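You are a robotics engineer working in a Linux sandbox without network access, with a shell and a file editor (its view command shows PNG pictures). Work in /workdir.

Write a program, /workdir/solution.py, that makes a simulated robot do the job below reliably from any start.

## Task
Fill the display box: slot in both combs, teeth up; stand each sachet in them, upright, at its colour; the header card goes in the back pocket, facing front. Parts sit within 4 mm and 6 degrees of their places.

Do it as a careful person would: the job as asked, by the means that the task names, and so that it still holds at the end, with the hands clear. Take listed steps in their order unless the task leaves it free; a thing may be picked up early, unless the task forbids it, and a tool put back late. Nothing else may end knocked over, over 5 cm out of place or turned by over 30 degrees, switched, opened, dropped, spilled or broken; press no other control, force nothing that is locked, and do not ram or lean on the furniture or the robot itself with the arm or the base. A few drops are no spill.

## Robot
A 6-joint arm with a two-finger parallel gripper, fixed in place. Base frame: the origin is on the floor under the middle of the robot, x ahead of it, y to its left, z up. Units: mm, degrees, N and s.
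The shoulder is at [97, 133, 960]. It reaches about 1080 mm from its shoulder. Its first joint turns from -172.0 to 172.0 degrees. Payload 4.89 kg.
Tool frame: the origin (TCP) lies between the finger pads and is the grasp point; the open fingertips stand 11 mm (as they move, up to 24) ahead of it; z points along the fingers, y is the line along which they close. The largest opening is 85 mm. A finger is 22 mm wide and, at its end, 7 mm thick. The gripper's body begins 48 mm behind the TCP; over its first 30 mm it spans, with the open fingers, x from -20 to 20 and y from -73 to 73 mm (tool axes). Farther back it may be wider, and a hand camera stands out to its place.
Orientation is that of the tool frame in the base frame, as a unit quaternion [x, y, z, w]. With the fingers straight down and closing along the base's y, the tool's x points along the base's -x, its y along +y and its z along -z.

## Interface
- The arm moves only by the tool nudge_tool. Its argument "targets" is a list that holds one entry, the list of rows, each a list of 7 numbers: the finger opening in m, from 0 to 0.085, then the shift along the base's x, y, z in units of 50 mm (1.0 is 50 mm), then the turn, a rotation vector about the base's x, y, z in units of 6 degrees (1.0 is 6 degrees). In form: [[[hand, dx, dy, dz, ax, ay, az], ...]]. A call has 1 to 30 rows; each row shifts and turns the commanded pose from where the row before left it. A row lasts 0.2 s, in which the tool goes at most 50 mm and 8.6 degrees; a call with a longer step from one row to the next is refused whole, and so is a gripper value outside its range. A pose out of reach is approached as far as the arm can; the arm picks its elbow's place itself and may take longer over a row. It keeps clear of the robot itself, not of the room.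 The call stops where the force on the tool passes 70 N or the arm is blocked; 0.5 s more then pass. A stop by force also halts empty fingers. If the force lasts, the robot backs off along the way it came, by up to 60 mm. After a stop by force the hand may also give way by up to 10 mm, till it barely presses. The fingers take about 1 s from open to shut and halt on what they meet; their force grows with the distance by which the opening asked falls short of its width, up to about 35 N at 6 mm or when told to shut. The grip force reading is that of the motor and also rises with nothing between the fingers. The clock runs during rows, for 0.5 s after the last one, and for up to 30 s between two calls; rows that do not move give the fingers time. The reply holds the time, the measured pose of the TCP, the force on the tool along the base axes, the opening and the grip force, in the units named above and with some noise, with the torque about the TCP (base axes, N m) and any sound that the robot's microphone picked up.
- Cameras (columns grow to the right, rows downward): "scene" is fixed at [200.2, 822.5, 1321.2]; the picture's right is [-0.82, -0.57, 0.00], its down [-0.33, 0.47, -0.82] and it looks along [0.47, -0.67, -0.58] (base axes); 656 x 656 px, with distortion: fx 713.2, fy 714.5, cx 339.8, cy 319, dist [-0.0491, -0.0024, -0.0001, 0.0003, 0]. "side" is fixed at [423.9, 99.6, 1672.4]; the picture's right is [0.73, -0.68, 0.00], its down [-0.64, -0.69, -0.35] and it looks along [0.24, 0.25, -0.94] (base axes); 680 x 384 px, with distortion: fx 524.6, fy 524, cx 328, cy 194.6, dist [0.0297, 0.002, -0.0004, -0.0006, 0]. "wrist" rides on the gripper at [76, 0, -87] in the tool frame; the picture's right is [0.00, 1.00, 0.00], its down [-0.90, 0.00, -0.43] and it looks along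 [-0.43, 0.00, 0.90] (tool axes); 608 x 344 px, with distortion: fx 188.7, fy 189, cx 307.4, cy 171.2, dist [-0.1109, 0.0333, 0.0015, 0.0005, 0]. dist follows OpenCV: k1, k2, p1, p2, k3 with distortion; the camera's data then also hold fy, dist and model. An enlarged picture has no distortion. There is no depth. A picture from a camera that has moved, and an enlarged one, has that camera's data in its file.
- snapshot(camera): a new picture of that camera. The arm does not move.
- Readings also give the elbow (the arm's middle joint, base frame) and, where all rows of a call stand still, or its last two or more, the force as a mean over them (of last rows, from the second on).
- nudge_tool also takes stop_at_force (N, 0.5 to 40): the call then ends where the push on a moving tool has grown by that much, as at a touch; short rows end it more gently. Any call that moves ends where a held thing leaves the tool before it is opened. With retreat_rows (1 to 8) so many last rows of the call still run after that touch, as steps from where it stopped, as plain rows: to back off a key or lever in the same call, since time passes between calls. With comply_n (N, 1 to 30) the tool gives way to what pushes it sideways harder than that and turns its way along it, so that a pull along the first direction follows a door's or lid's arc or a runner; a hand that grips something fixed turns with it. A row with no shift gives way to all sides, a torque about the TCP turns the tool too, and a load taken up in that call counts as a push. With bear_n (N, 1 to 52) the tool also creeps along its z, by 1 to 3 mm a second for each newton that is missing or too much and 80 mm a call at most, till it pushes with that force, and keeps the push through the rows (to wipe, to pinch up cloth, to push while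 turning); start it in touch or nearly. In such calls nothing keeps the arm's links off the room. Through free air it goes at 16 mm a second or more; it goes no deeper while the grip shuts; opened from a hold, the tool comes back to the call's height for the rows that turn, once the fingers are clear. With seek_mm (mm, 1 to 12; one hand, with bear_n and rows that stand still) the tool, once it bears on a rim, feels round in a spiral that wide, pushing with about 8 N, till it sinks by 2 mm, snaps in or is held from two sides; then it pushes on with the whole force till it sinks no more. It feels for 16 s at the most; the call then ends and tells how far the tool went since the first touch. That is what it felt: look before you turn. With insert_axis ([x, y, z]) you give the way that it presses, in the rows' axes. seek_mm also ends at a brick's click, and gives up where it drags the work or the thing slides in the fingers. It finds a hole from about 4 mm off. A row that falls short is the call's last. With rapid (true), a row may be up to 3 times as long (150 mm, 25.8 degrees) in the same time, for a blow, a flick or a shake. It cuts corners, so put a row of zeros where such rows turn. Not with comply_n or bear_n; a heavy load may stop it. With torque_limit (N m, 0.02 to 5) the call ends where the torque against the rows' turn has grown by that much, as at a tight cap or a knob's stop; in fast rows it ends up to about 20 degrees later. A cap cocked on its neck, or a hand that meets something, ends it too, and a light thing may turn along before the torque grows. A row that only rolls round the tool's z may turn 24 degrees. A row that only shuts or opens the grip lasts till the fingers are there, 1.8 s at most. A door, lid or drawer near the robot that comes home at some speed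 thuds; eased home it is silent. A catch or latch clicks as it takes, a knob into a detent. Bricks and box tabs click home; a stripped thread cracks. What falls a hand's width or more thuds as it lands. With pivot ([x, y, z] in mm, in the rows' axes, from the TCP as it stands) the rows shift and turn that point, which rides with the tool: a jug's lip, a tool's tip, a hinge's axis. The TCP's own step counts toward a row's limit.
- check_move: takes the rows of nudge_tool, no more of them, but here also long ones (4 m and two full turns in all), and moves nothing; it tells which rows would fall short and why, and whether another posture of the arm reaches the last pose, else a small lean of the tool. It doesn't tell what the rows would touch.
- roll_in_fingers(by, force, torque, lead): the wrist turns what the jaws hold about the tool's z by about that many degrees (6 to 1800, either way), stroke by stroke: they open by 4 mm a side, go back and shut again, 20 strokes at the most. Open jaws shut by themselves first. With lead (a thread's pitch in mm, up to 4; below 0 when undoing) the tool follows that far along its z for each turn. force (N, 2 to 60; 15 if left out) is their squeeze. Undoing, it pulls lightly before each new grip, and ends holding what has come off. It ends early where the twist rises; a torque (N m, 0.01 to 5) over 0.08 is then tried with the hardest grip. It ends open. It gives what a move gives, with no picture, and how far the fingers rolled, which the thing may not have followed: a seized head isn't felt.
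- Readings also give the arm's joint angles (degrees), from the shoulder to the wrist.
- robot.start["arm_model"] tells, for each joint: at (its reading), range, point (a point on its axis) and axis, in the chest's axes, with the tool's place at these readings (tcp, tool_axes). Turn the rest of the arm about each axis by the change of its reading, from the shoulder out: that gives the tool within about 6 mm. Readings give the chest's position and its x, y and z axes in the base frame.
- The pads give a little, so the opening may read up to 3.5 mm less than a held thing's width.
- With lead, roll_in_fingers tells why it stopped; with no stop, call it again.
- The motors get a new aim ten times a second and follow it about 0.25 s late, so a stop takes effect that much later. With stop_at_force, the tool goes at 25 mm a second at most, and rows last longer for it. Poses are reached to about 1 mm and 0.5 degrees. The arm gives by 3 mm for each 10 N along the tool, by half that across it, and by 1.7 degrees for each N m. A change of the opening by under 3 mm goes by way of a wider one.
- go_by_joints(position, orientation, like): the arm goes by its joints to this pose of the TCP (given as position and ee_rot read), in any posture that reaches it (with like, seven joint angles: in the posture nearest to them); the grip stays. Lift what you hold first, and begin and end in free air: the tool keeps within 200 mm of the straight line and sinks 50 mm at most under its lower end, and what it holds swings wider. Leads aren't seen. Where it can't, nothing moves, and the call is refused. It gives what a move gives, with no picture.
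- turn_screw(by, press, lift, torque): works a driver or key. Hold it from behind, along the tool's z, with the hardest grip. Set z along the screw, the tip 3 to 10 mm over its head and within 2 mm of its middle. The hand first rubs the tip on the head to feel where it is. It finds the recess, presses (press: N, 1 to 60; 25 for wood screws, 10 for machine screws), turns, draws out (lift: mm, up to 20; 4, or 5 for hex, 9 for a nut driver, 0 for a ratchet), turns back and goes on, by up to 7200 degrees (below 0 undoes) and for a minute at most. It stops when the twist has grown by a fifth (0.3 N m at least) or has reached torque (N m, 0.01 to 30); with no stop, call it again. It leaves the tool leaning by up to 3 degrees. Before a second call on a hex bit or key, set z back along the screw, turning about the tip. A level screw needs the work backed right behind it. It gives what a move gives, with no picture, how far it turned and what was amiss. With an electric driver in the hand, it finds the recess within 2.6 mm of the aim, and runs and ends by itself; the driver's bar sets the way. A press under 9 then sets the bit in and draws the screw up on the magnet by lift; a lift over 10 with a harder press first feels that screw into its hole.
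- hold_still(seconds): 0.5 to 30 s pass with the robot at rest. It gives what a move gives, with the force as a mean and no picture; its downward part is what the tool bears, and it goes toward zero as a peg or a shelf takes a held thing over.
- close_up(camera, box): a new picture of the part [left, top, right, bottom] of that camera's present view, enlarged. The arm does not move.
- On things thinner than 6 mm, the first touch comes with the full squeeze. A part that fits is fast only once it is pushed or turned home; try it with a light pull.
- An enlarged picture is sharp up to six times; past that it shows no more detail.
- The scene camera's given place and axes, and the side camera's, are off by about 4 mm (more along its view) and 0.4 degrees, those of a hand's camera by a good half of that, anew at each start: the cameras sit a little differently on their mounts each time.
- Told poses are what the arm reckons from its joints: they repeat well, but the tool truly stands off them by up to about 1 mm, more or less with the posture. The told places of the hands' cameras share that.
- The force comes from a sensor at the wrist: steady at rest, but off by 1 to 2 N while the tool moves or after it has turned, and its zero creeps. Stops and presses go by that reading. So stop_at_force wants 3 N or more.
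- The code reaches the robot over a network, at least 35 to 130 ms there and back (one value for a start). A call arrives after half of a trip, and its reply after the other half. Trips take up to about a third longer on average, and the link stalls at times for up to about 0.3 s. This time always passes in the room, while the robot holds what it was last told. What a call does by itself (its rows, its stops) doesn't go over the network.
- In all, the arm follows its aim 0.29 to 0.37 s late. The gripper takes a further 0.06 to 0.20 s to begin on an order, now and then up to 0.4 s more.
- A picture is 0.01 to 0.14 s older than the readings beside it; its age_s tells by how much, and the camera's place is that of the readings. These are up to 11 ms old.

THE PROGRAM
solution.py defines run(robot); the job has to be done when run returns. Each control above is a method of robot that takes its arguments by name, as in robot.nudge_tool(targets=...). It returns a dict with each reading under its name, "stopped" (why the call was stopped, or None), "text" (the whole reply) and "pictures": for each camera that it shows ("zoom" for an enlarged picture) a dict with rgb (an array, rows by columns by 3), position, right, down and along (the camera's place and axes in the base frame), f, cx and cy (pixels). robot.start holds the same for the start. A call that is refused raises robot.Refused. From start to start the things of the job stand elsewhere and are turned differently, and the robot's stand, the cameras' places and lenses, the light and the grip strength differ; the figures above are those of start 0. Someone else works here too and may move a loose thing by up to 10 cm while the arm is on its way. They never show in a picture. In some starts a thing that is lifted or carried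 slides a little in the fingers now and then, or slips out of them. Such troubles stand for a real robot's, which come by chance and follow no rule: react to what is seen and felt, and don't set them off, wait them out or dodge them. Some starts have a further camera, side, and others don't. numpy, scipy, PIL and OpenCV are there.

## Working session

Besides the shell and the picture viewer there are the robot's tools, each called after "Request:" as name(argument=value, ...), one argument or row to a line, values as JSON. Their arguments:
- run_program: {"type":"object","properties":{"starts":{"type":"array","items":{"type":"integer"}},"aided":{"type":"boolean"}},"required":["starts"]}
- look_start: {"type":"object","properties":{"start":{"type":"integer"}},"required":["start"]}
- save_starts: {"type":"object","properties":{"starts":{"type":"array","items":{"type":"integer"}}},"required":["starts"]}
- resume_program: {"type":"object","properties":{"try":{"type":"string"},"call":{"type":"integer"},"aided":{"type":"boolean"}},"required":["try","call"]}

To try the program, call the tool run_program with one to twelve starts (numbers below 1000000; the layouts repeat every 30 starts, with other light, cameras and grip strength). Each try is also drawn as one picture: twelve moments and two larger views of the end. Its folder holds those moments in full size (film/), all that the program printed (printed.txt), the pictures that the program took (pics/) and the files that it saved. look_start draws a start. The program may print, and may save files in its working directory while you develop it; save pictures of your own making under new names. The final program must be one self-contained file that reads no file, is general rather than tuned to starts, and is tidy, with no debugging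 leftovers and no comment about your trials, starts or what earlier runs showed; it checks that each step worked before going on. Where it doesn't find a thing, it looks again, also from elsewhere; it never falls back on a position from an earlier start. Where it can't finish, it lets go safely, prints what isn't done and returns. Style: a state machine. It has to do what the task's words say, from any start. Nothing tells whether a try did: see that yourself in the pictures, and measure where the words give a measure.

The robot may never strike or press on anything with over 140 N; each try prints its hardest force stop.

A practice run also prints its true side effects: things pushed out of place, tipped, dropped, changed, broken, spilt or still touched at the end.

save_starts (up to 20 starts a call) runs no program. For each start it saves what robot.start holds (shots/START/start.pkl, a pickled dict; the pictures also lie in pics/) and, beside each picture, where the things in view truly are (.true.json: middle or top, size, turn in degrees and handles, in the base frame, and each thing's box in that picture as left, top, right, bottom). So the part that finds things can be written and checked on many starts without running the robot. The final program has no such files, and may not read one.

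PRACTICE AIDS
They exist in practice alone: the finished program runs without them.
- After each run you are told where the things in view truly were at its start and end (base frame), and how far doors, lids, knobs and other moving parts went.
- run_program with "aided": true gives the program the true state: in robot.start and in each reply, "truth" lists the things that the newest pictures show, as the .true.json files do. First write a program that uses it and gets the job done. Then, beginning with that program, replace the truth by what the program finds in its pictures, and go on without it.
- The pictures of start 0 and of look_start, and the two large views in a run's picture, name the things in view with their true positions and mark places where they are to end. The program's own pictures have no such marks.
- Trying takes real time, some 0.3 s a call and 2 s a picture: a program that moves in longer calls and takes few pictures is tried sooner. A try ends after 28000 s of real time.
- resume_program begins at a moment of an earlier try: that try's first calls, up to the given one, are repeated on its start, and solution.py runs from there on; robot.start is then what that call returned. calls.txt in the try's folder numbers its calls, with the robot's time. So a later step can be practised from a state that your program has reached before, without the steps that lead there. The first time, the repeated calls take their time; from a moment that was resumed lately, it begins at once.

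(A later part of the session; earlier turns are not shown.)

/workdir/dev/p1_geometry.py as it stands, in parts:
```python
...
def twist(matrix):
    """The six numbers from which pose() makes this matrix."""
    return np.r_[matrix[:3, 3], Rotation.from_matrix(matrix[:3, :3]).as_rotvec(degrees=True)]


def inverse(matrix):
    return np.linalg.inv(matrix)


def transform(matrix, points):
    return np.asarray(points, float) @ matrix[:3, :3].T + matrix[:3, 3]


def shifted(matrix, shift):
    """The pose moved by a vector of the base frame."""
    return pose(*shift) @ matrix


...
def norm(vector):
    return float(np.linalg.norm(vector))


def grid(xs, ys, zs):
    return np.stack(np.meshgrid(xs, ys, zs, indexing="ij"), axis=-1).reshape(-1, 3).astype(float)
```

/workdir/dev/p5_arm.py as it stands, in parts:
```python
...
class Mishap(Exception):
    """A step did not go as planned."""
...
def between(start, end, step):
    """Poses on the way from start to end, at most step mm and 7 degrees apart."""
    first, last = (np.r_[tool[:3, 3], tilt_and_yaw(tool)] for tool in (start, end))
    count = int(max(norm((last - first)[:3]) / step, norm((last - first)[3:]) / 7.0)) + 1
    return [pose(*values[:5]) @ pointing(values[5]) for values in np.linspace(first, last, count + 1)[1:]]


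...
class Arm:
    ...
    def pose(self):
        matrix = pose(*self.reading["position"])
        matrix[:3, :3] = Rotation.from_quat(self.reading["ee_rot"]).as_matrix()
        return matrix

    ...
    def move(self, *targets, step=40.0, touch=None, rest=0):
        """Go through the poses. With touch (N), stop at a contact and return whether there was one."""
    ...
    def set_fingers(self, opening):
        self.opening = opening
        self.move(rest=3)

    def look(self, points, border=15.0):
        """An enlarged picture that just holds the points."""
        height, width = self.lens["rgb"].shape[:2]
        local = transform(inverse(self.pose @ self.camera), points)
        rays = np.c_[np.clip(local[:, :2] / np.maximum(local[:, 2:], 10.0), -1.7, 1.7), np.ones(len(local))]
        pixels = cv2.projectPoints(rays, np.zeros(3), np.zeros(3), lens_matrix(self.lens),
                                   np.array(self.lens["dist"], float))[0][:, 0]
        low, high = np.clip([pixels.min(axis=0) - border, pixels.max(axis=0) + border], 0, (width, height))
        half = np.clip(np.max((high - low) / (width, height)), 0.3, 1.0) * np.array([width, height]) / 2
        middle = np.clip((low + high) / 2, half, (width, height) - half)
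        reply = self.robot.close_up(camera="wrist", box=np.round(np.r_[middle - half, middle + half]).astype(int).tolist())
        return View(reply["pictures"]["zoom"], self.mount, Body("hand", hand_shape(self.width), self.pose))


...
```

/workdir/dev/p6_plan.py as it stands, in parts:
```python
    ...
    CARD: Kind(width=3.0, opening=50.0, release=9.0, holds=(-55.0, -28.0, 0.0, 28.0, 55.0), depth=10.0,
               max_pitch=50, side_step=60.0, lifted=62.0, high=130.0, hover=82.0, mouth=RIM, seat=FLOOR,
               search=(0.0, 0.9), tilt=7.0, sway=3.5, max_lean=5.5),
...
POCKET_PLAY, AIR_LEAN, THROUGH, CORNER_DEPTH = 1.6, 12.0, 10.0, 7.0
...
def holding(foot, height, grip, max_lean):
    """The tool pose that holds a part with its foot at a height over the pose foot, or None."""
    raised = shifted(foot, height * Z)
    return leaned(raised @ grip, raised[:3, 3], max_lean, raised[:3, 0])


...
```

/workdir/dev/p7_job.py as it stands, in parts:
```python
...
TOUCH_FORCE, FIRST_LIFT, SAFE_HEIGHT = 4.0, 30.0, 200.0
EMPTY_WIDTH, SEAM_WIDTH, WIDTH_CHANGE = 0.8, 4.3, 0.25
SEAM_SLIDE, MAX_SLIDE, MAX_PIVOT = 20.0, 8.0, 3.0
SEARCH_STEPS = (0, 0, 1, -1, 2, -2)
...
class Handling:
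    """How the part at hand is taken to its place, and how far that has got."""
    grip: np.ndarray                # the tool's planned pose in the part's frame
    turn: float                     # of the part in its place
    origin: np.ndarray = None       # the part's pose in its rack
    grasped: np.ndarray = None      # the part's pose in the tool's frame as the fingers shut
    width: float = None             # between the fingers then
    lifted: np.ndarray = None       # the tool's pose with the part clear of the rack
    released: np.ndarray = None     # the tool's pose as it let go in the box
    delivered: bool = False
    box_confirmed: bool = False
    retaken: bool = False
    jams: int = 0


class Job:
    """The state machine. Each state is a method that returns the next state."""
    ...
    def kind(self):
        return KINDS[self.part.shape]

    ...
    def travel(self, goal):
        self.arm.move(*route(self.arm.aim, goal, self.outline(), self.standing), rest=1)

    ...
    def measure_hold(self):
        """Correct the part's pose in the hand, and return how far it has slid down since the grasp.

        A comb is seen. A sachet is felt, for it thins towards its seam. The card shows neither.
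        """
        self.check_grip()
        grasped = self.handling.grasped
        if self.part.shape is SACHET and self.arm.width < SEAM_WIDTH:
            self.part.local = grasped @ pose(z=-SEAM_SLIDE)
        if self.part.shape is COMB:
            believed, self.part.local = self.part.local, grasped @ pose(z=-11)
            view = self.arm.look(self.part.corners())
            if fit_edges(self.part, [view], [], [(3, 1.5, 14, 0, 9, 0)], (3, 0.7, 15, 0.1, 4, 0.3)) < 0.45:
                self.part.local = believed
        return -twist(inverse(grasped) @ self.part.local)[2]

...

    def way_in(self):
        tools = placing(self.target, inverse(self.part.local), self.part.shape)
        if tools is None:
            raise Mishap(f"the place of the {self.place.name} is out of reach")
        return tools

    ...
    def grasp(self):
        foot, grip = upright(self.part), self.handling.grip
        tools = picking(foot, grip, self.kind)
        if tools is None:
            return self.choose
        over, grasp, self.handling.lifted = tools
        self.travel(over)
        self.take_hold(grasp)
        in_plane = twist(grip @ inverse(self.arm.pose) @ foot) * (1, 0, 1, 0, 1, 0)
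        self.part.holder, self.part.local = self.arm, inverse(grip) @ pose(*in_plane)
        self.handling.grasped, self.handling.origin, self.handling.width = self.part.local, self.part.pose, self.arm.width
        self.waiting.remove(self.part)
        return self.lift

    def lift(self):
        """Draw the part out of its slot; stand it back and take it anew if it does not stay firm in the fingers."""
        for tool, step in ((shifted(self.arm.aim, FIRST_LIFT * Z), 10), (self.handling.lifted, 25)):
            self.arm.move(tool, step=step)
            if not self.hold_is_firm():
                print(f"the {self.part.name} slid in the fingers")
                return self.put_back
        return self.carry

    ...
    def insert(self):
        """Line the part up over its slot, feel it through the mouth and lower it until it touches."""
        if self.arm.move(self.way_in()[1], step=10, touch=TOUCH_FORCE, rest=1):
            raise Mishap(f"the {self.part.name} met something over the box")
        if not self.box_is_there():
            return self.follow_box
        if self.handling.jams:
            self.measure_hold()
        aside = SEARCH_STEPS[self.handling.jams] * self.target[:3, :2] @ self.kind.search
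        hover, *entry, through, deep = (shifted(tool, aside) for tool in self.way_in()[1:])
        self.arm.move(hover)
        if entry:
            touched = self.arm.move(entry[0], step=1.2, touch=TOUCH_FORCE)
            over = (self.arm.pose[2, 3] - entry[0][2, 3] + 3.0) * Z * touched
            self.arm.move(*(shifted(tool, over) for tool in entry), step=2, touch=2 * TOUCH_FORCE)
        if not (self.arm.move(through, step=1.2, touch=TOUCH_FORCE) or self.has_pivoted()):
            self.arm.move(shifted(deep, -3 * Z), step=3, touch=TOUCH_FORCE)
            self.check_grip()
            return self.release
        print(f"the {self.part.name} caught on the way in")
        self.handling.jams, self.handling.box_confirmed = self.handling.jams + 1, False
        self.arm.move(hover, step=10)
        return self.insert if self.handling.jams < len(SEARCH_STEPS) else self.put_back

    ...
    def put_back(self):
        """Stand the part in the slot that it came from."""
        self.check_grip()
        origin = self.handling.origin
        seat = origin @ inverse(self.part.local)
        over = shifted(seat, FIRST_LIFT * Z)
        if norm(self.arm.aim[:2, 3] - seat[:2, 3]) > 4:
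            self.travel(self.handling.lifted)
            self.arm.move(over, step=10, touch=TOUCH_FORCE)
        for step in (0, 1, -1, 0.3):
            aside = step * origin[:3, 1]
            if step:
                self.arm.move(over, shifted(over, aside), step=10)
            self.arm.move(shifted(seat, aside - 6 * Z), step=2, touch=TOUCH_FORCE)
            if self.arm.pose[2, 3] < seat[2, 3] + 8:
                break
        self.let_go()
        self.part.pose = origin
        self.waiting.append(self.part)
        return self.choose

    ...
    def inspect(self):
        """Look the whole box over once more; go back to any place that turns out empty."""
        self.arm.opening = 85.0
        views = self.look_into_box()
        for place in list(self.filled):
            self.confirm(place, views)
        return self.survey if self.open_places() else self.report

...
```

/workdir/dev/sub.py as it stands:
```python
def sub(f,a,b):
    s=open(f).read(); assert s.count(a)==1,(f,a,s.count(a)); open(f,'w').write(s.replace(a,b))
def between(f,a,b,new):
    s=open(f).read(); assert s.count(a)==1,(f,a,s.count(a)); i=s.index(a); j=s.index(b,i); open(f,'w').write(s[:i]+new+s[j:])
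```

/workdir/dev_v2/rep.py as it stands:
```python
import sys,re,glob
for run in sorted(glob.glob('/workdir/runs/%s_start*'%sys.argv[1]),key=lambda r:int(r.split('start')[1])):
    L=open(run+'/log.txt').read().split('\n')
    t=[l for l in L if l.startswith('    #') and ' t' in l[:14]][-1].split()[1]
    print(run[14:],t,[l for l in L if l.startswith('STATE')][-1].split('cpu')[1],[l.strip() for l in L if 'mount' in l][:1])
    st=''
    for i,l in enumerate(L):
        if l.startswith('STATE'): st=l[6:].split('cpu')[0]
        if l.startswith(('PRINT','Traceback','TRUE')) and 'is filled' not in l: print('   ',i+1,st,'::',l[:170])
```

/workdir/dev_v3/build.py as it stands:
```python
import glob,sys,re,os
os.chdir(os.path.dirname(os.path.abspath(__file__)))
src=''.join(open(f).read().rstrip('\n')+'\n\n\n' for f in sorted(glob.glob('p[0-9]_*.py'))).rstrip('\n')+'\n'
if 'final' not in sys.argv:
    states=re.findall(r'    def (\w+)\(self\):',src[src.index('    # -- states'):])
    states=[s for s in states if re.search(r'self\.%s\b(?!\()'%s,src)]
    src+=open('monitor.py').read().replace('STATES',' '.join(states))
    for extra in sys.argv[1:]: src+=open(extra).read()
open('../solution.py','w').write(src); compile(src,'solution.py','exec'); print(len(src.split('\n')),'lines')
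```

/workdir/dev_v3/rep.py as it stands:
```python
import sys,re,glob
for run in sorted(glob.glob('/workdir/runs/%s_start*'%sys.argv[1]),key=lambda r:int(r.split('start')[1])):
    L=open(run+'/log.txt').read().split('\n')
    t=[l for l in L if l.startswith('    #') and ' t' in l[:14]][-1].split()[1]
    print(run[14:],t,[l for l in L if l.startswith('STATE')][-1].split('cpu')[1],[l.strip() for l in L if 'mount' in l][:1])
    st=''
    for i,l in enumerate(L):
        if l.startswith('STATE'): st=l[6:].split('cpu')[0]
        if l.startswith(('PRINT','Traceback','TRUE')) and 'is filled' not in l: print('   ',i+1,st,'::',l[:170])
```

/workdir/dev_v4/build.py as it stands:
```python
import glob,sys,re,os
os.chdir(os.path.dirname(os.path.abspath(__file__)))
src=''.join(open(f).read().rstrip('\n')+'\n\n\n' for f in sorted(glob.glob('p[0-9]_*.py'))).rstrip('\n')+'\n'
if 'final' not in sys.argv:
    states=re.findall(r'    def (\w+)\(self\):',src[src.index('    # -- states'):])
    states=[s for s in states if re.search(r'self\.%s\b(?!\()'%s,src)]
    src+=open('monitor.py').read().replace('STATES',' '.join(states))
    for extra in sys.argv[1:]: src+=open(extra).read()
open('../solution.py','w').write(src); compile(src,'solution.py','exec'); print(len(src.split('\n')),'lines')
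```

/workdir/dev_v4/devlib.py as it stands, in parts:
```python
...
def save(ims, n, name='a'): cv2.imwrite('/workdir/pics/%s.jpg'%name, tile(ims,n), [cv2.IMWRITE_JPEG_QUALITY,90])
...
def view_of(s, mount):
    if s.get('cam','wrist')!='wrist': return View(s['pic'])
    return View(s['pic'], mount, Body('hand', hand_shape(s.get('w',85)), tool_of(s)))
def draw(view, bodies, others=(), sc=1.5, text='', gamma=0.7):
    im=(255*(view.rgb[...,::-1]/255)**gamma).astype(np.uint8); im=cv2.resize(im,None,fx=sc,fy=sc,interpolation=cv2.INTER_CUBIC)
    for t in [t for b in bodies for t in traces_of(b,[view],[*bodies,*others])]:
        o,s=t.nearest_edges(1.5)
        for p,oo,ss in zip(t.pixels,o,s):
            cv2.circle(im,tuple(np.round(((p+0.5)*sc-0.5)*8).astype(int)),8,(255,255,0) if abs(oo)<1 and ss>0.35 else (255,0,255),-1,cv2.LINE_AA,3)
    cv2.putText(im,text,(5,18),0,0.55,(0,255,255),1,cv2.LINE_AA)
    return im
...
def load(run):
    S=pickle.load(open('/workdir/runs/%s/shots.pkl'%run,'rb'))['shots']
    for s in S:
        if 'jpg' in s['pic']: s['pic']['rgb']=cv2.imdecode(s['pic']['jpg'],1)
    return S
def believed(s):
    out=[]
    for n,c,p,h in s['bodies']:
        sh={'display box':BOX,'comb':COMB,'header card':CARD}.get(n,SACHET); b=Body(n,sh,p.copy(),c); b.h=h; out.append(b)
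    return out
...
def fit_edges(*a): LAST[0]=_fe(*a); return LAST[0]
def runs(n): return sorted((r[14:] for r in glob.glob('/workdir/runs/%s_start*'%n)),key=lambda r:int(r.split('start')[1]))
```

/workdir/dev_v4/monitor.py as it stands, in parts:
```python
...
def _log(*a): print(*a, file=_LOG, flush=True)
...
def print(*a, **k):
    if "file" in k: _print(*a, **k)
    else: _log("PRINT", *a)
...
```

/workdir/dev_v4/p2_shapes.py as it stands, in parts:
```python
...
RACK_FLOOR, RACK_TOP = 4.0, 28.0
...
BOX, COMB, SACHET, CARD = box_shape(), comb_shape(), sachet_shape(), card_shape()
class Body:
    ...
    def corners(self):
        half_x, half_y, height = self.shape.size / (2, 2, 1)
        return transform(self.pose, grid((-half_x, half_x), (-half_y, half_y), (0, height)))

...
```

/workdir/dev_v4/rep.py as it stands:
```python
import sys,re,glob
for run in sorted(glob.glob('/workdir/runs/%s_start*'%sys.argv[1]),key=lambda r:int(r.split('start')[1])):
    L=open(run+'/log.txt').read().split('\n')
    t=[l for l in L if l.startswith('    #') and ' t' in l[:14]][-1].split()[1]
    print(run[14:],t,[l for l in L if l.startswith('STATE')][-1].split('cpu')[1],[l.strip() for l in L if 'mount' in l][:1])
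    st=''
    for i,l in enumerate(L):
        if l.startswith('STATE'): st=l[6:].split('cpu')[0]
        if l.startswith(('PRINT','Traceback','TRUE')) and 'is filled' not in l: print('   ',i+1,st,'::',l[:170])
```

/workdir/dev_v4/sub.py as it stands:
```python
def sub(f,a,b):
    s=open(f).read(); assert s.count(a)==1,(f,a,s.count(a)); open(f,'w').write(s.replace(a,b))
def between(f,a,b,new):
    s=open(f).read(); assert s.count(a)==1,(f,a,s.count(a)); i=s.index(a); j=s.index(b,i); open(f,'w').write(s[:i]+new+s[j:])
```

```bash
cd /workdir/dev_v4 && cp ../dev/t34.py . && time OMP_NUM_THREADS=1 python3 t34.py 014 015 017 018 020
```

```text
50 runs 769 parts
014_start28 ['6 chamomile sachet: 2/3, wrong []']
014_start42 ['6 chamomile sachet: 2/3, wrong [15]']
015_start73 ['6 mint sachet: 3/3, wrong [165]']
017_start60 ['6 chamomile sachet: 2/3, wrong []']
017_start68 ['34 header card: 1/1, wrong [18]', '34 mint sachet: 1/2, wrong []', '43 mint sachet: 2/2, wrong [481]', '54 mint sachet: 0/1, wrong []', '86 header card: 1/1, wrong [30]', '86 mint sachet: 1/1, wrong [501]', '93 mint sachet: 1/1, wrong [480]', '100 mint sachet: 0/1, wrong []', '117 mint sachet: 1/1, wrong [480]']
017_start70 ['6 header card: 1/1, wrong [44]', '6 chamomile sachet: 1/3, wrong []', '63 header card: 0/1, wrong []']
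017_start72 ['6 chamomile sachet: 2/3, wrong []']
017_start74 ['6 hibiscus sachet: 2/3, wrong []']
017_start75 ['22 header card: 1/1, wrong [11]', '22 chamomile sachet: 3/3, wrong [29]', '22 mint sachet: 2/3, wrong []', '59 chamomile sachet: 0/1, wrong []', '59 mint sachet: 0/1, wrong []', '80 header card: 1/1, wrong [23]', '80 hibiscus sachet: 2/3, wrong []']
018_start66 ['30 mint sachet: 2/3, wrong []', '49 mint sachet: 1/1, wrong [345]', '56 mint sachet: 0/1, wrong []', '90 header card: 1/1, wrong [12]', '90 mint sachet: 0/1, wrong []', '109 mint sachet: 0/1, wrong []']
018_start75 ['6 header card: 1/1, wrong [11]', '47 chamomile sachet: 1/2, wrong []']
018_start77 ['6 chamomile sachet: 2/3, wrong []']
018_start82 ['6 chamomile sachet: 2/3, wrong []']
018_start84 ['20 mint sachet: 1/3, wrong []']
020_start101 ['56 header card: 1/1, wrong [12]', '83 header card: 1/1, wrong [12]']
real	5m18.897s
user	9m19.976s
sys	0m10.545s
```

```bash
cd /workdir/dev; python3 - <<'E'
from sub import *
sub('p5_arm.py','/ (width, height)), 0.3, 1.0)','/ (width, height)), 0.2, 1.0)')
E
cat > x_card.py <<'E'

# ---- experiment: pictures of the card's top edge at known slides
_places_in = places_in
def places_in(box): return _places_in(box)[-1:]
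def _pics(self, inj):
    _STATE[0] = "edge %d" % inj
    top = transform(self.part.local, grid(np.linspace(-75, 75, 31), 0, 135 - 11))
    top = top[(top[:, 0] > 15) & (top[:, 0] < 75)]
    self.arm.look(self.part.corners())
    if len(top): self.arm.look(transform(self.arm.pose, top), 5.0)
def _lift(self):
    total = 0
    for inj in (0, 8, 8, 6):
        if inj:
            self.arm.set_fingers(9.0); self.arm.move(shifted(self.arm.aim, inj * self.part.pose[:3, 2]), step=10); self.arm.set_fingers(0.0)
        total += inj; seat = self.arm.aim
        self.arm.move(shifted(seat, 8 * Z), step=10, rest=1); _pics(self, total); self.arm.move(seat, step=5)
    self.arm.move(shifted(self.arm.aim, 10 * Z), step=10); self.arm.move(self.handling.lifted, step=25, rest=1); _pics(self, total)
    self.travel(self.way_in()[0]); _pics(self, total)
    return self.put_back
_lift.__name__ = "lift"; Job.lift = _lift
_ch = Job.choose
def _choose2(self):
    return self.report if self.handling and self.handling.grasped is not None else _ch(self)
_choose2.__name__ = "choose"; Job.choose = _choose2
def _judge(job): pass
E
python3 build.py x_card.py
```

```text
1556 lines
```

Request:
run_program(
  starts=[101,110,111,112,113,114,106,115],
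  aided=true,
)

```text
start 101: the program ran to its end; ended at 104 s after 70 calls; force stops 0; side effects: none; picture: runs/024_start101/film.png
truly, at the start (base frame, mm): display box middle [789.0, 505.0, 748.0], turned -43.0 degrees; card comb middle [684.0, 357.0, 745.0], turned -39.0 degrees; card comb middle [707.0, 386.0, 745.0], turned -39.0 degrees; mint sachet middle [820.0, 284.0, 764.0], turned 35.0 degrees; mint sachet middle [540.0, 610.0, 764.0], turned 42.0 degrees; mint sachet middle [874.0, 208.0, 764.0], turned 35.0 degrees; chamomile sachet middle [582.0, 564.0, 764.0], turned 42.0 degrees; chamomile sachet middle [856.0, 234.0, 764.0], turned 35.0 degrees; chamomile sachet middle [519.0, 633.0, 764.0], turned 42.0 degrees; hibiscus sachet middle [838.0, 259.0, 764.0], turned 35.0 degrees; hibiscus sachet middle [561.0, 587.0, 764.0], turned 42.0 degrees; hibiscus sachet middle [602.0, 541.0, 764.0], turned 42.0 degrees; header card middle [649.0, 693.0, 791.0], turned -39.0 degrees; comb rack middle [696.0, 372.0, 728.0], turned 51.0 degrees; sachet rack middle [561.0, 587.0, 734.0], turned -48.0 degrees
truly, at the end (base frame, mm): display box middle [789.0, 505.0, 748.0], turned -43.0 degrees; card comb middle [684.0, 357.0, 745.0], turned -39.0 degrees; card comb middle [707.0, 386.0, 745.0], turned -39.0 degrees; mint sachet middle [820.0, 284.0, 764.0], turned 35.0 degrees; mint sachet middle [540.0, 610.0, 764.0], turned 42.0 degrees; mint sachet middle [874.0, 208.0, 764.0], turned 35.0 degrees; chamomile sachet middle [582.0, 564.0, 764.0], turned 42.0 degrees; chamomile sachet middle [856.0, 234.0, 764.0], turned 35.0 degrees; chamomile sachet middle [519.0, 633.0, 764.0], turned 42.0 degrees; hibiscus sachet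 middle [838.0, 259.0, 764.0], turned 35.0 degrees; hibiscus sachet middle [561.0, 587.0, 764.0], turned 42.0 degrees; hibiscus sachet middle [602.0, 541.0, 764.0], turned 42.0 degrees; header card middle [648.0, 691.0, 791.0], turned -39.0 degrees; card rack middle [649.0, 693.0, 733.0], turned 51.0 degrees; sachet rack middle [561.0, 587.0, 734.0], turned -48.0 degrees; leaf sack middle [837.0, 827.0, 908.0], turned -45.0 degrees

start 110: the program ran to its end; ended at 107 s after 70 calls; force stops 0; side effects: none; picture: runs/024_start110/film.png
truly, at the start (base frame, mm): display box middle [862.0, 338.0, 748.0], turned -46.0 degrees; card comb middle [758.0, 236.0, 745.0], turned -40.0 degrees; card comb middle [781.0, 263.0, 745.0], turned -40.0 degrees; mint sachet middle [883.0, 154.0, 764.0], turned 54.0 degrees; mint sachet middle [612.0, 433.0, 764.0], turned 61.0 degrees; mint sachet middle [958.0, 100.0, 764.0], turned 54.0 degrees; chamomile sachet middle [666.0, 403.0, 764.0], turned 61.0 degrees; chamomile sachet middle [933.0, 118.0, 764.0], turned 54.0 degrees; chamomile sachet middle [585.0, 448.0, 764.0], turned 61.0 degrees; hibiscus sachet middle [908.0, 136.0, 764.0], turned 54.0 degrees; hibiscus sachet middle [639.0, 418.0, 764.0], turned 61.0 degrees; hibiscus sachet middle [693.0, 388.0, 764.0], turned 61.0 degrees; header card middle [691.0, 552.0, 791.0], turned -36.0 degrees
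truly, at the end (base frame, mm): display box middle [862.0, 338.0, 748.0], turned -46.0 degrees; card comb middle [758.0, 236.0, 745.0], turned -40.0 degrees; card comb middle [781.0, 263.0, 745.0], turned -40.0 degrees; mint sachet middle [883.0, 154.0, 764.0], turned 54.0 degrees; mint sachet middle [612.0, 433.0, 764.0], turned 61.0 degrees; mint sachet middle [958.0, 100.0, 764.0], turned 54.0 degrees; chamomile sachet middle [666.0, 403.0, 764.0], turned 61.0 degrees; chamomile sachet middle [933.0, 118.0, 764.0], turned 54.0 degrees; chamomile sachet middle [585.0, 448.0, 764.0], turned 61.0 degrees; hibiscus sachet middle [908.0, 136.0, 764.0], turned 54.0 degrees; hibiscus sachet middle [639.0, 418.0, 764.0], turned 61.0 degrees; hibiscus sachet middle [693.0, 388.0, 764.0], turned 61.0 degrees; header card middle [691.0, 552.0, 791.0], turned -37.0 degrees; card rack middle [691.0, 551.0, 733.0], turned 53.0 degrees; sachet rack middle [639.0, 418.0, 734.0], turned -29.0 degrees; leaf sack middle [908.0, 686.0, 908.0], turned -45.0 degrees

start 111: the program ran to its end; ended at 105 s after 70 calls; force stops 0; side effects: none; picture: runs/024_start111/film.png
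truly, at the start (base frame, mm): display box middle [841.0, 364.0, 748.0], turned -47.0 degrees; card comb middle [691.0, 299.0, 745.0], turned -56.0 degrees; card comb middle [720.0, 319.0, 745.0], turned -56.0 degrees; mint sachet middle [865.0, 177.0, 764.0], turned 57.0 degrees; mint sachet middle [603.0, 545.0, 764.0], turned 30.0 degrees; mint sachet middle [943.0, 126.0, 764.0], turned 57.0 degrees; chamomile sachet middle [633.0, 491.0, 764.0], turned 30.0 degrees; chamomile sachet middle [917.0, 143.0, 764.0], turned 57.0 degrees; chamomile sachet middle [587.0, 572.0, 764.0], turned 30.0 degrees; hibiscus sachet middle [891.0, 160.0, 764.0], turned 57.0 degrees; hibiscus sachet middle [618.0, 518.0, 764.0], turned 30.0 degrees; hibiscus sachet middle [649.0, 465.0, 764.0], turned 30.0 degrees; header card middle [743.0, 549.0, 791.0], turned -35.0 degrees
truly, at the end (base frame, mm): display box middle [841.0, 364.0, 748.0], turned -47.0 degrees; card comb middle [691.0, 299.0, 745.0], turned -56.0 degrees; card comb middle [720.0, 319.0, 745.0], turned -56.0 degrees; mint sachet middle [865.0, 177.0, 764.0], turned 57.0 degrees; mint sachet middle [603.0, 545.0, 764.0], turned 30.0 degrees; mint sachet middle [943.0, 126.0, 764.0], turned 57.0 degrees; chamomile sachet middle [633.0, 491.0, 764.0], turned 30.0 degrees; chamomile sachet middle [917.0, 143.0, 764.0], turned 57.0 degrees; chamomile sachet middle [587.0, 572.0, 764.0], turned 30.0 degrees; hibiscus sachet middle [891.0, 160.0, 764.0], turned 57.0 degrees; hibiscus sachet middle [618.0, 518.0, 764.0], turned 30.0 degrees; hibiscus sachet middle [649.0, 465.0, 764.0], turned 30.0 degrees; header card middle [742.0, 549.0, 791.0], turned -36.0 degrees; card rack middle [741.0, 547.0, 733.0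], turned 54.0 degrees; sachet rack middle [618.0, 518.0, 734.0], turned -60.0 degrees; leaf sack middle [873.0, 721.0, 908.0], turned -45.0 degrees

start 112: the program ran to its end; ended at 107 s after 70 calls; force stops 0; side effects: none; picture: runs/024_start112/film.png
truly, at the start (base frame, mm): display box middle [829.0, 400.0, 748.0], turned -45.0 degrees; card comb middle [712.0, 287.0, 745.0], turned -62.0 degrees; card comb middle [744.0, 304.0, 745.0], turned -62.0 degrees; mint sachet middle [913.0, 244.0, 764.0], turned 64.0 degrees; mint sachet middle [571.0, 468.0, 764.0], turned 34.0 degrees; mint sachet middle [997.0, 202.0, 764.0], turned 64.0 degrees; chamomile sachet middle [606.0, 417.0, 764.0], turned 34.0 degrees; chamomile sachet middle [969.0, 216.0, 764.0], turned 64.0 degrees; chamomile sachet middle [554.0, 494.0, 764.0], turned 34.0 degrees; hibiscus sachet middle [941.0, 230.0, 764.0], turned 64.0 degrees; hibiscus sachet middle [589.0, 443.0, 764.0], turned 34.0 degrees; hibiscus sachet middle [624.0, 391.0, 764.0], turned 34.0 degrees; header card middle [679.0, 554.0, 791.0], turned -38.0 degrees; sachet rack middle [589.0, 443.0, 734.0], turned -56.0 degrees
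truly, at the end (base frame, mm): display box middle [829.0, 400.0, 748.0], turned -45.0 degrees; card comb middle [712.0, 287.0, 745.0], turned -62.0 degrees; card comb middle [744.0, 304.0, 745.0], turned -62.0 degrees; mint sachet middle [913.0, 244.0, 764.0], turned 64.0 degrees; mint sachet middle [571.0, 468.0, 764.0], turned 34.0 degrees; mint sachet middle [997.0, 202.0, 764.0], turned 64.0 degrees; chamomile sachet middle [606.0, 417.0, 764.0], turned 34.0 degrees; chamomile sachet middle [969.0, 216.0, 764.0], turned 64.0 degrees; chamomile sachet middle [554.0, 494.0, 764.0], turned 34.0 degrees; hibiscus sachet middle [941.0, 230.0, 764.0], turned 64.0 degrees; hibiscus sachet middle [589.0, 443.0, 764.0], turned 34.0 degrees; hibiscus sachet middle [624.0, 391.0, 764.0], turned 34.0 degrees; header card middle [680.0, 553.0, 791.0], turned -38.0 degrees; card rack middle [678.0, 552.0, 733.0], turned 52.0 degrees; sachet rack middle [589.0, 443.0, 734.0], turned -56.0 degrees; leaf sack middle [873.0, 721.0, 908.0], turned -45.0 degrees

start 113: the program ran to its end; ended at 100 s after 70 calls; force stops 0; side effects: none; picture: runs/024_start113/film.png
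truly, at the start (base frame, mm): display box middle [820.0, 322.0, 748.0], turned -48.0 degrees; card comb middle [674.0, 259.0, 745.0], turned -40.0 degrees; card comb middle [698.0, 286.0, 745.0], turned -40.0 degrees; mint sachet middle [886.0, 187.0, 764.0], turned 48.0 degrees; mint sachet middle [524.0, 465.0, 764.0], turned 40.0 degrees; mint sachet middle [956.0, 125.0, 764.0], turned 48.0 degrees; chamomile sachet middle [564.0, 418.0, 764.0], turned 40.0 degrees; chamomile sachet middle [933.0, 146.0, 764.0], turned 48.0 degrees; chamomile sachet middle [505.0, 489.0, 764.0], turned 40.0 degrees; hibiscus sachet middle [909.0, 167.0, 764.0], turned 48.0 degrees; hibiscus sachet middle [544.0, 441.0, 764.0], turned 40.0 degrees; hibiscus sachet middle [584.0, 394.0, 764.0], turned 40.0 degrees; header card middle [649.0, 528.0, 791.0], turned -26.0 degrees; sachet rack middle [544.0, 441.0, 734.0], turned -50.0 degrees
truly, at the end (base frame, mm): display box middle [820.0, 322.0, 748.0], turned -48.0 degrees; card comb middle [674.0, 259.0, 745.0], turned -40.0 degrees; card comb middle [698.0, 286.0, 745.0], turned -40.0 degrees; mint sachet middle [886.0, 187.0, 764.0], turned 48.0 degrees; mint sachet middle [524.0, 465.0, 764.0], turned 40.0 degrees; mint sachet middle [956.0, 125.0, 764.0], turned 48.0 degrees; chamomile sachet middle [564.0, 418.0, 764.0], turned 40.0 degrees; chamomile sachet middle [933.0, 146.0, 764.0], turned 48.0 degrees; chamomile sachet middle [505.0, 489.0, 764.0], turned 40.0 degrees; hibiscus sachet middle [909.0, 167.0, 764.0], turned 48.0 degrees; hibiscus sachet middle [544.0, 441.0, 764.0], turned 40.0 degrees; hibiscus sachet middle [584.0, 394.0, 764.0], turned 40.0 degrees; header card middle [648.0, 528.0, 791.0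], turned -26.0 degrees; card rack middle [648.0, 527.0, 733.0], turned 64.0 degrees; sachet rack middle [544.0, 441.0, 734.0], turned -50.0 degrees; leaf sack middle [837.0, 686.0, 908.0], turned -45.0 degrees

start 114: the program ran to its end; ended at 108 s after 72 calls; force stops 0; side effects: none; picture: runs/024_start114/film.png
truly, at the start (base frame, mm): display box middle [790.0, 412.0, 748.0], turned -45.0 degrees; card comb middle [688.0, 321.0, 745.0], turned -43.0 degrees; card comb middle [712.0, 348.0, 745.0], turned -43.0 degrees; mint sachet middle [837.0, 226.0, 764.0], turned 14.0 degrees; mint sachet middle [568.0, 567.0, 764.0], turned 25.0 degrees; mint sachet middle [859.0, 135.0, 764.0], turned 14.0 degrees; chamomile sachet middle [594.0, 510.0, 764.0], turned 25.0 degrees; chamomile sachet middle [852.0, 165.0, 764.0], turned 14.0 degrees; chamomile sachet middle [555.0, 595.0, 764.0], turned 25.0 degrees; hibiscus sachet middle [845.0, 195.0, 764.0], turned 14.0 degrees; hibiscus sachet middle [581.0, 539.0, 764.0], turned 25.0 degrees; hibiscus sachet middle [607.0, 482.0, 764.0], turned 25.0 degrees; header card middle [676.0, 616.0, 791.0], turned -38.0 degrees; comb rack middle [700.0, 334.0, 728.0], turned 47.0 degrees; sachet rack middle [848.0, 180.0, 734.0], turned -76.0 degrees; sachet rack middle [581.0, 539.0, 734.0], turned -65.0 degrees
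truly, at the end (base frame, mm): display box middle [790.0, 412.0, 748.0], turned -45.0 degrees; card comb middle [688.0, 321.0, 745.0], turned -43.0 degrees; card comb middle [712.0, 348.0, 745.0], turned -43.0 degrees; mint sachet middle [837.0, 226.0, 764.0], turned 14.0 degrees; mint sachet middle [568.0, 567.0, 764.0], turned 25.0 degrees; mint sachet middle [859.0, 135.0, 764.0], turned 14.0 degrees; chamomile sachet middle [594.0, 510.0, 764.0], turned 25.0 degrees; chamomile sachet middle [852.0, 165.0, 764.0], turned 14.0 degrees; chamomile sachet middle [555.0, 595.0, 764.0], turned 25.0 degrees; hibiscus sachet middle [845.0, 195.0, 764.0], turned 14.0 degrees; hibiscus sachet middle [581.0, 539.0, 764.0], turned 25.0 degrees; hibiscus sachet middle [607.0, 482.0, 764.0], turned 25.0 degrees; header card middle [683.0, 623.0, 791.0], turned -38.0 degrees; card rack middle [681.0, 623.0, 733.0], turned 52.0 degrees; leaf sack middle [837.0, 756.0, 908.0], turned -45.0 degrees; sachet rack middle [581.0, 539.0, 734.0], turned -65.0 degrees

start 106: the program ran to its end; ended at 107 s after 70 calls; force stops 0; side effects: none; picture: runs/024_start106/film.png
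truly, at the start (base frame, mm): display box middle [781.0, 460.0, 748.0], turned 148.0 degrees; card comb middle [670.0, 349.0, 745.0], turned -42.0 degrees; card comb middle [694.0, 376.0, 745.0], turned -42.0 degrees; mint sachet middle [857.0, 314.0, 764.0], turned 35.0 degrees; mint sachet middle [493.0, 595.0, 764.0], turned 48.0 degrees; mint sachet middle [910.0, 238.0, 764.0], turned 35.0 degrees; chamomile sachet middle [539.0, 553.0, 764.0], turned 48.0 degrees; chamomile sachet middle [892.0, 264.0, 764.0], turned 35.0 degrees; chamomile sachet middle [470.0, 616.0, 764.0], turned 48.0 degrees; hibiscus sachet middle [874.0, 289.0, 764.0], turned 35.0 degrees; hibiscus sachet middle [516.0, 574.0, 764.0], turned 48.0 degrees; hibiscus sachet middle [562.0, 533.0, 764.0], turned 48.0 degrees; header card middle [627.0, 606.0, 791.0], turned -40.0 degrees; comb rack middle [682.0, 362.0, 728.0], turned 48.0 degrees; sachet rack middle [883.0, 276.0, 734.0], turned -55.0 degrees
truly, at the end (base frame, mm): display box middle [781.0, 460.0, 748.0], turned 148.0 degrees; card comb middle [670.0, 349.0, 745.0], turned -42.0 degrees; card comb middle [694.0, 376.0, 745.0], turned -42.0 degrees; mint sachet middle [857.0, 314.0, 764.0], turned 35.0 degrees; mint sachet middle [493.0, 595.0, 764.0], turned 48.0 degrees; mint sachet middle [910.0, 238.0, 764.0], turned 35.0 degrees; chamomile sachet middle [539.0, 553.0, 764.0], turned 48.0 degrees; chamomile sachet middle [892.0, 264.0, 764.0], turned 35.0 degrees; chamomile sachet middle [470.0, 616.0, 764.0], turned 48.0 degrees; hibiscus sachet middle [874.0, 289.0, 764.0], turned 35.0 degrees; hibiscus sachet middle [516.0, 574.0, 764.0], turned 48.0 degrees; hibiscus sachet middle [562.0, 533.0, 764.0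], turned 48.0 degrees; header card middle [624.0, 604.0, 791.0], turned -41.0 degrees; card rack middle [626.0, 606.0, 733.0], turned 49.0 degrees; sachet rack middle [516.0, 574.0, 734.0], turned -42.0 degrees; leaf sack middle [802.0, 792.0, 908.0], turned -45.0 degrees

start 115: the program ran to its end; ended at 102 s after 70 calls; force stops 0; side effects: none; picture: runs/024_start115/film.png
truly, at the start (base frame, mm): display box middle [736.0, 438.0, 748.0], turned -44.0 degrees; card comb middle [690.0, 277.0, 745.0], turned -36.0 degrees; card comb middle [711.0, 306.0, 745.0], turned -36.0 degrees; mint sachet middle [851.0, 329.0, 764.0], turned 30.0 degrees; mint sachet middle [491.0, 572.0, 764.0], turned 36.0 degrees; mint sachet middle [897.0, 248.0, 764.0], turned 30.0 degrees; chamomile sachet middle [527.0, 521.0, 764.0], turned 36.0 degrees; chamomile sachet middle [882.0, 275.0, 764.0], turned 30.0 degrees; chamomile sachet middle [473.0, 597.0, 764.0], turned 36.0 degrees; hibiscus sachet middle [866.0, 302.0, 764.0], turned 30.0 degrees; hibiscus sachet middle [509.0, 547.0, 764.0], turned 36.0 degrees; hibiscus sachet middle [545.0, 496.0, 764.0], turned 36.0 degrees; header card middle [652.0, 645.0, 791.0], turned -53.0 degrees; sachet rack middle [509.0, 547.0, 734.0], turned -54.0 degrees; card rack middle [650.0, 644.0, 733.0], turned 37.0 degrees
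truly, at the end (base frame, mm): display box middle [736.0, 438.0, 748.0], turned -44.0 degrees; card comb middle [690.0, 277.0, 745.0], turned -36.0 degrees; card comb middle [711.0, 306.0, 745.0], turned -36.0 degrees; mint sachet middle [851.0, 329.0, 764.0], turned 30.0 degrees; mint sachet middle [491.0, 572.0, 764.0], turned 36.0 degrees; mint sachet middle [897.0, 248.0, 764.0], turned 30.0 degrees; chamomile sachet middle [527.0, 521.0, 764.0], turned 36.0 degrees; chamomile sachet middle [882.0, 275.0, 764.0], turned 30.0 degrees; chamomile sachet middle [473.0, 597.0, 764.0], turned 36.0 degrees; hibiscus sachet middle [866.0, 302.0, 764.0], turned 30.0 degrees; hibiscus sachet middle [509.0, 547.0, 764.0], turned 36.0 degrees; hibiscus sachet middle [545.0, 496.0, 764.0], turned 36.0 degrees; header card middle [652.0, 644.0, 791.0], turned -54.0 degrees; card rack middle [651.0, 644.0, 733.0], turned 36.0 degrees; leaf sack middle [802.0, 792.0, 908.0], turned -45.0 degrees; sachet rack middle [509.0, 547.0, 734.0], turned -54.0 degrees
```

```bash
cd /workdir/dev; python3 rep.py 024 | cut -c1-170 | grep -v mount; cat > t35.py <<'E'
from devlib import *
ims=[]
for run in runs('024'):
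    S=load(run); E=[s for s in S if s['tag'].startswith('edge')]; line=[]
    for k,s in enumerate(E):
        if k%2==0: continue
        v=view_of(s,s['mount']); b=[b for b in believed(s) if b.h=='arm'][0]; g=b.pose.copy(); b.pose=g@pose(z=-11)
        a=fit_edges(b,[v],[],[(0,1.5,14,0,0,0.8)],(0,0.7,15,0.1,0,0.5))
        line.append('%s: %5.1f (%.2f)'%(s['tag'].split()[1],-twist(inverse(g)@b.pose)[2],a))
        if k in (1,11) and len(ims)<12: ims.append(draw(v,[b],sc=0.8,text=run+' '+s['tag']))
    print(run,' '.join(line),'f',int(v.f))
save(ims,4)
E
python3 t35.py
```

```text
    141 report header card | header card  :: PRINT Not done: header card
    152 report header card | header card  :: PRINT Not done: header card
    142 report header card | header card  :: PRINT Not done: header card
    142 report header card | header card  :: PRINT Not done: header card
    141 report header card | header card  :: PRINT Not done: header card
    150 report header card | header card  :: PRINT Not done: header card
    158 report header card | header card  :: PRINT Not done: header card
    145 report header card | header card  :: PRINT Not done: header card
024_start101 0:   8.4 (1.00) 8:  15.7 (1.00) 16:  18.9 (0.94) 22:  26.8 (0.97) 22:  16.6 (0.86) 22:  12.9 (0.80) f 585
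024_start106 0:   8.3 (1.00) 8:  18.3 (0.97) 16:  27.5 (0.97) 22:  32.7 (0.92) 22:  23.5 (0.97) 22:  32.5 (0.97) f 518
024_start110 0:   8.3 (1.00) 8:  18.5 (1.00) 16:  26.3 (1.00) 22:  31.3 (1.00) 22:  24.5 (0.91) 22:  18.6 (0.91) f 584
024_start111 0:  10.1 (1.00) 8:  19.0 (1.00) 16:  26.9 (1.00) 22:  34.1 (1.00) 22:  25.4 (1.00) 22:  39.0 (1.00) f 585
024_start112 0:  11.0 (0.94) 8:  19.7 (0.92) 16:  13.2 (0.86) 22:  30.0 (0.94) 22:  21.2 (0.87) 22:  22.1 (0.84) f 614
024_start113 0:   9.3 (1.00) 8:  19.6 (1.00) 16:  28.1 (1.00) 22:  19.7 (0.91) 22:  23.5 (0.91) 22:  27.1 (1.00) f 530
024_start114 0:   8.5 (0.93) 8:  18.2 (0.94) 16:  26.1 (0.97) 22:  21.1 (0.91) 22:  17.7 (0.91) 22:   9.4 (0.90) f 515
024_start115 0:   2.9 (1.00) 8:  10.8 (0.97) 16:  10.3 (0.81) 22:  26.5 (0.97) 22:  12.8 (0.87) 22:  10.5 (0.81) f 539
```

View /workdir/pics/a.jpg

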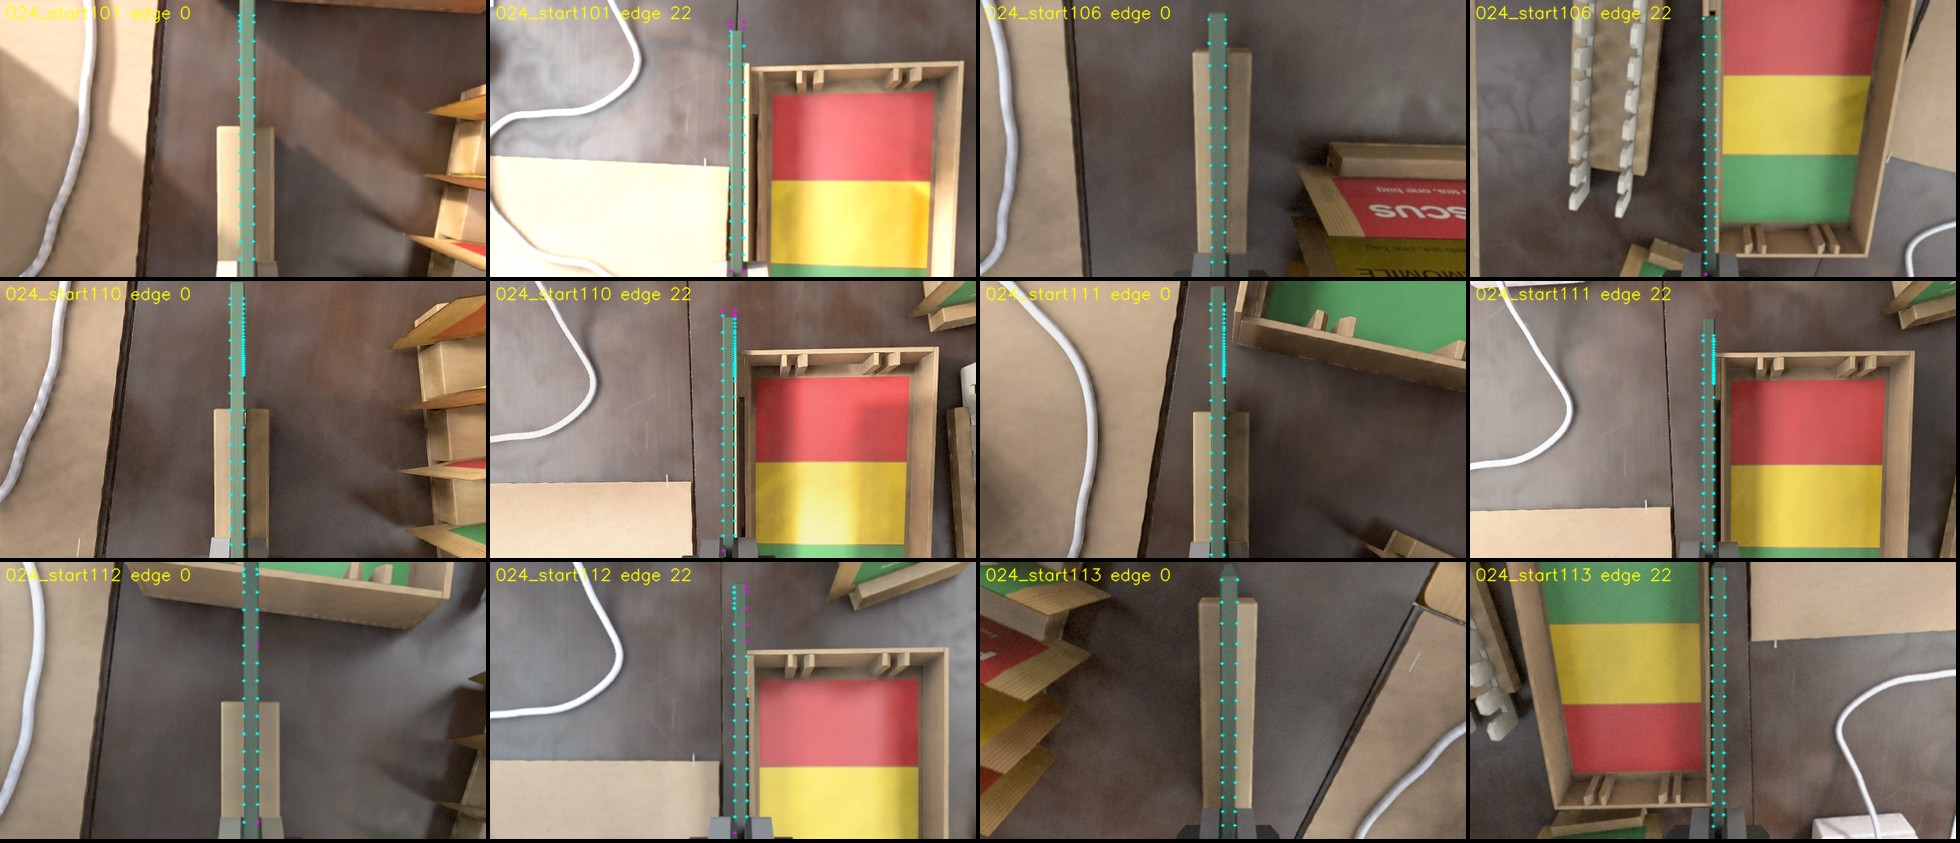

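```bash
cd /workdir/dev; python3 - <<'E'
from sub import *
sub('p5_arm.py','/ (width, height)), 0.2, 1.0)','/ (width, height)), 0.3, 1.0)')
sub('p6_plan.py','high=130.0, hover=82.0','high=130.0, hover=90.0')
f='p7_job.py'
sub(f,"""    lifted: np.ndarray = None       # the tool's pose with the part clear of the rack
""","")
sub(f,"A comb is seen. A sachet is felt, for it thins towards its seam. The card shows neither.","A comb is seen. A sachet is felt, for it thins towards its seam. The card shows it only at a touch.")
sub(f,'''    def way_in(self):''','''    def touched_early(self):
        """Whether a touch came with the part believed over the box. It has slid by that much, which is noted."""
        gap = self.part.corners()[:, 2].min() - self.box.corners()[:, 2].max()
        if gap > EARLY_TOUCH:
            self.part.local = self.part.local @ pose(z=-gap)
        return gap > EARLY_TOUCH

    def over_rack(self, height):
        """The tool pose that holds the part so high over the floor of the slot that it came from."""
        tool = holding(self.handling.origin, height, inverse(self.part.local), AIR_LEAN)
        if tool is None:
            raise Mishap(f"the rack of the {self.part.name} is out of reach")
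        return tool

    def way_in(self):''')
sub(f,"SEAM_SLIDE, MAX_SLIDE, MAX_PIVOT = 20.0, 8.0, 3.0","SEAM_SLIDE, MAX_SLIDE, MAX_PIVOT, EARLY_TOUCH = 20.0, 8.0, 3.0, 2.0")
sub(f,"        over, grasp, self.handling.lifted = tools\n","        over, grasp, _ = tools\n")
sub(f,'''        for tool, step in ((shifted(self.arm.aim, FIRST_LIFT * Z), 10), (self.handling.lifted, 25)):
            self.arm.move(tool, step=step)
''','''        for height, step in ((FIRST_LIFT, 10), (self.kind.lifted - RACK_FLOOR, 25)):
            self.arm.move(self.over_rack(height), step=step)
''')
sub(f,'''            touched = self.arm.move(entry[0], step=1.2, touch=TOUCH_FORCE)
''','''            touched = self.arm.move(entry[0], step=1.2, touch=TOUCH_FORCE)
            if touched and self.touched_early():
                print(f"the {self.part.name} slid in the fingers")
                self.arm.move(self.way_in()[1], step=10)
                return self.go_on
''')
between(f,"        origin = self.handling.origin\n","        for step in (0, 1, -1, 0.3):",'''        origin, seat, over = self.handling.origin, self.over_rack(0), self.over_rack(FIRST_LIFT)
        if norm(self.arm.aim[:2, 3] - over[:2, 3]) > 4:
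            self.travel(self.over_rack(self.kind.lifted - RACK_FLOOR))
            self.arm.move(over, step=10, touch=TOUCH_FORCE)
''')
sub(f,'''        """Look the whole box over once more; go back to any place that turns out empty."""''','''        """Look over all but the combs, which are hidden now; go back to any place that turns out empty."""''')
sub(f,'''        for place in list(self.filled):
''','''        for place in [place for place in self.filled if place.shape is not COMB]:
''')
E
cat > x_card.py <<'E'

# ---- experiment: the card alone, with a hidden slide
_places_in = places_in
def places_in(box): return _places_in(box)[-1:]
_lift0 = Job.lift
def _lift(self):
    inj = 10 + int(self.box.pose[0, 3] * 7) % 15; _log("PRINT injected", inj)
    self.arm.set_fingers(9.0); self.arm.move(shifted(self.arm.aim, inj * self.part.pose[:3, 2]), step=10); self.arm.set_fingers(0.0)
    self.handling.origin = self.part.pose
    return _lift0(self)
_lift.__name__ = "lift"; Job.lift = _lift
E
python3 build.py x_card.py
```

```text
1556 lines
```

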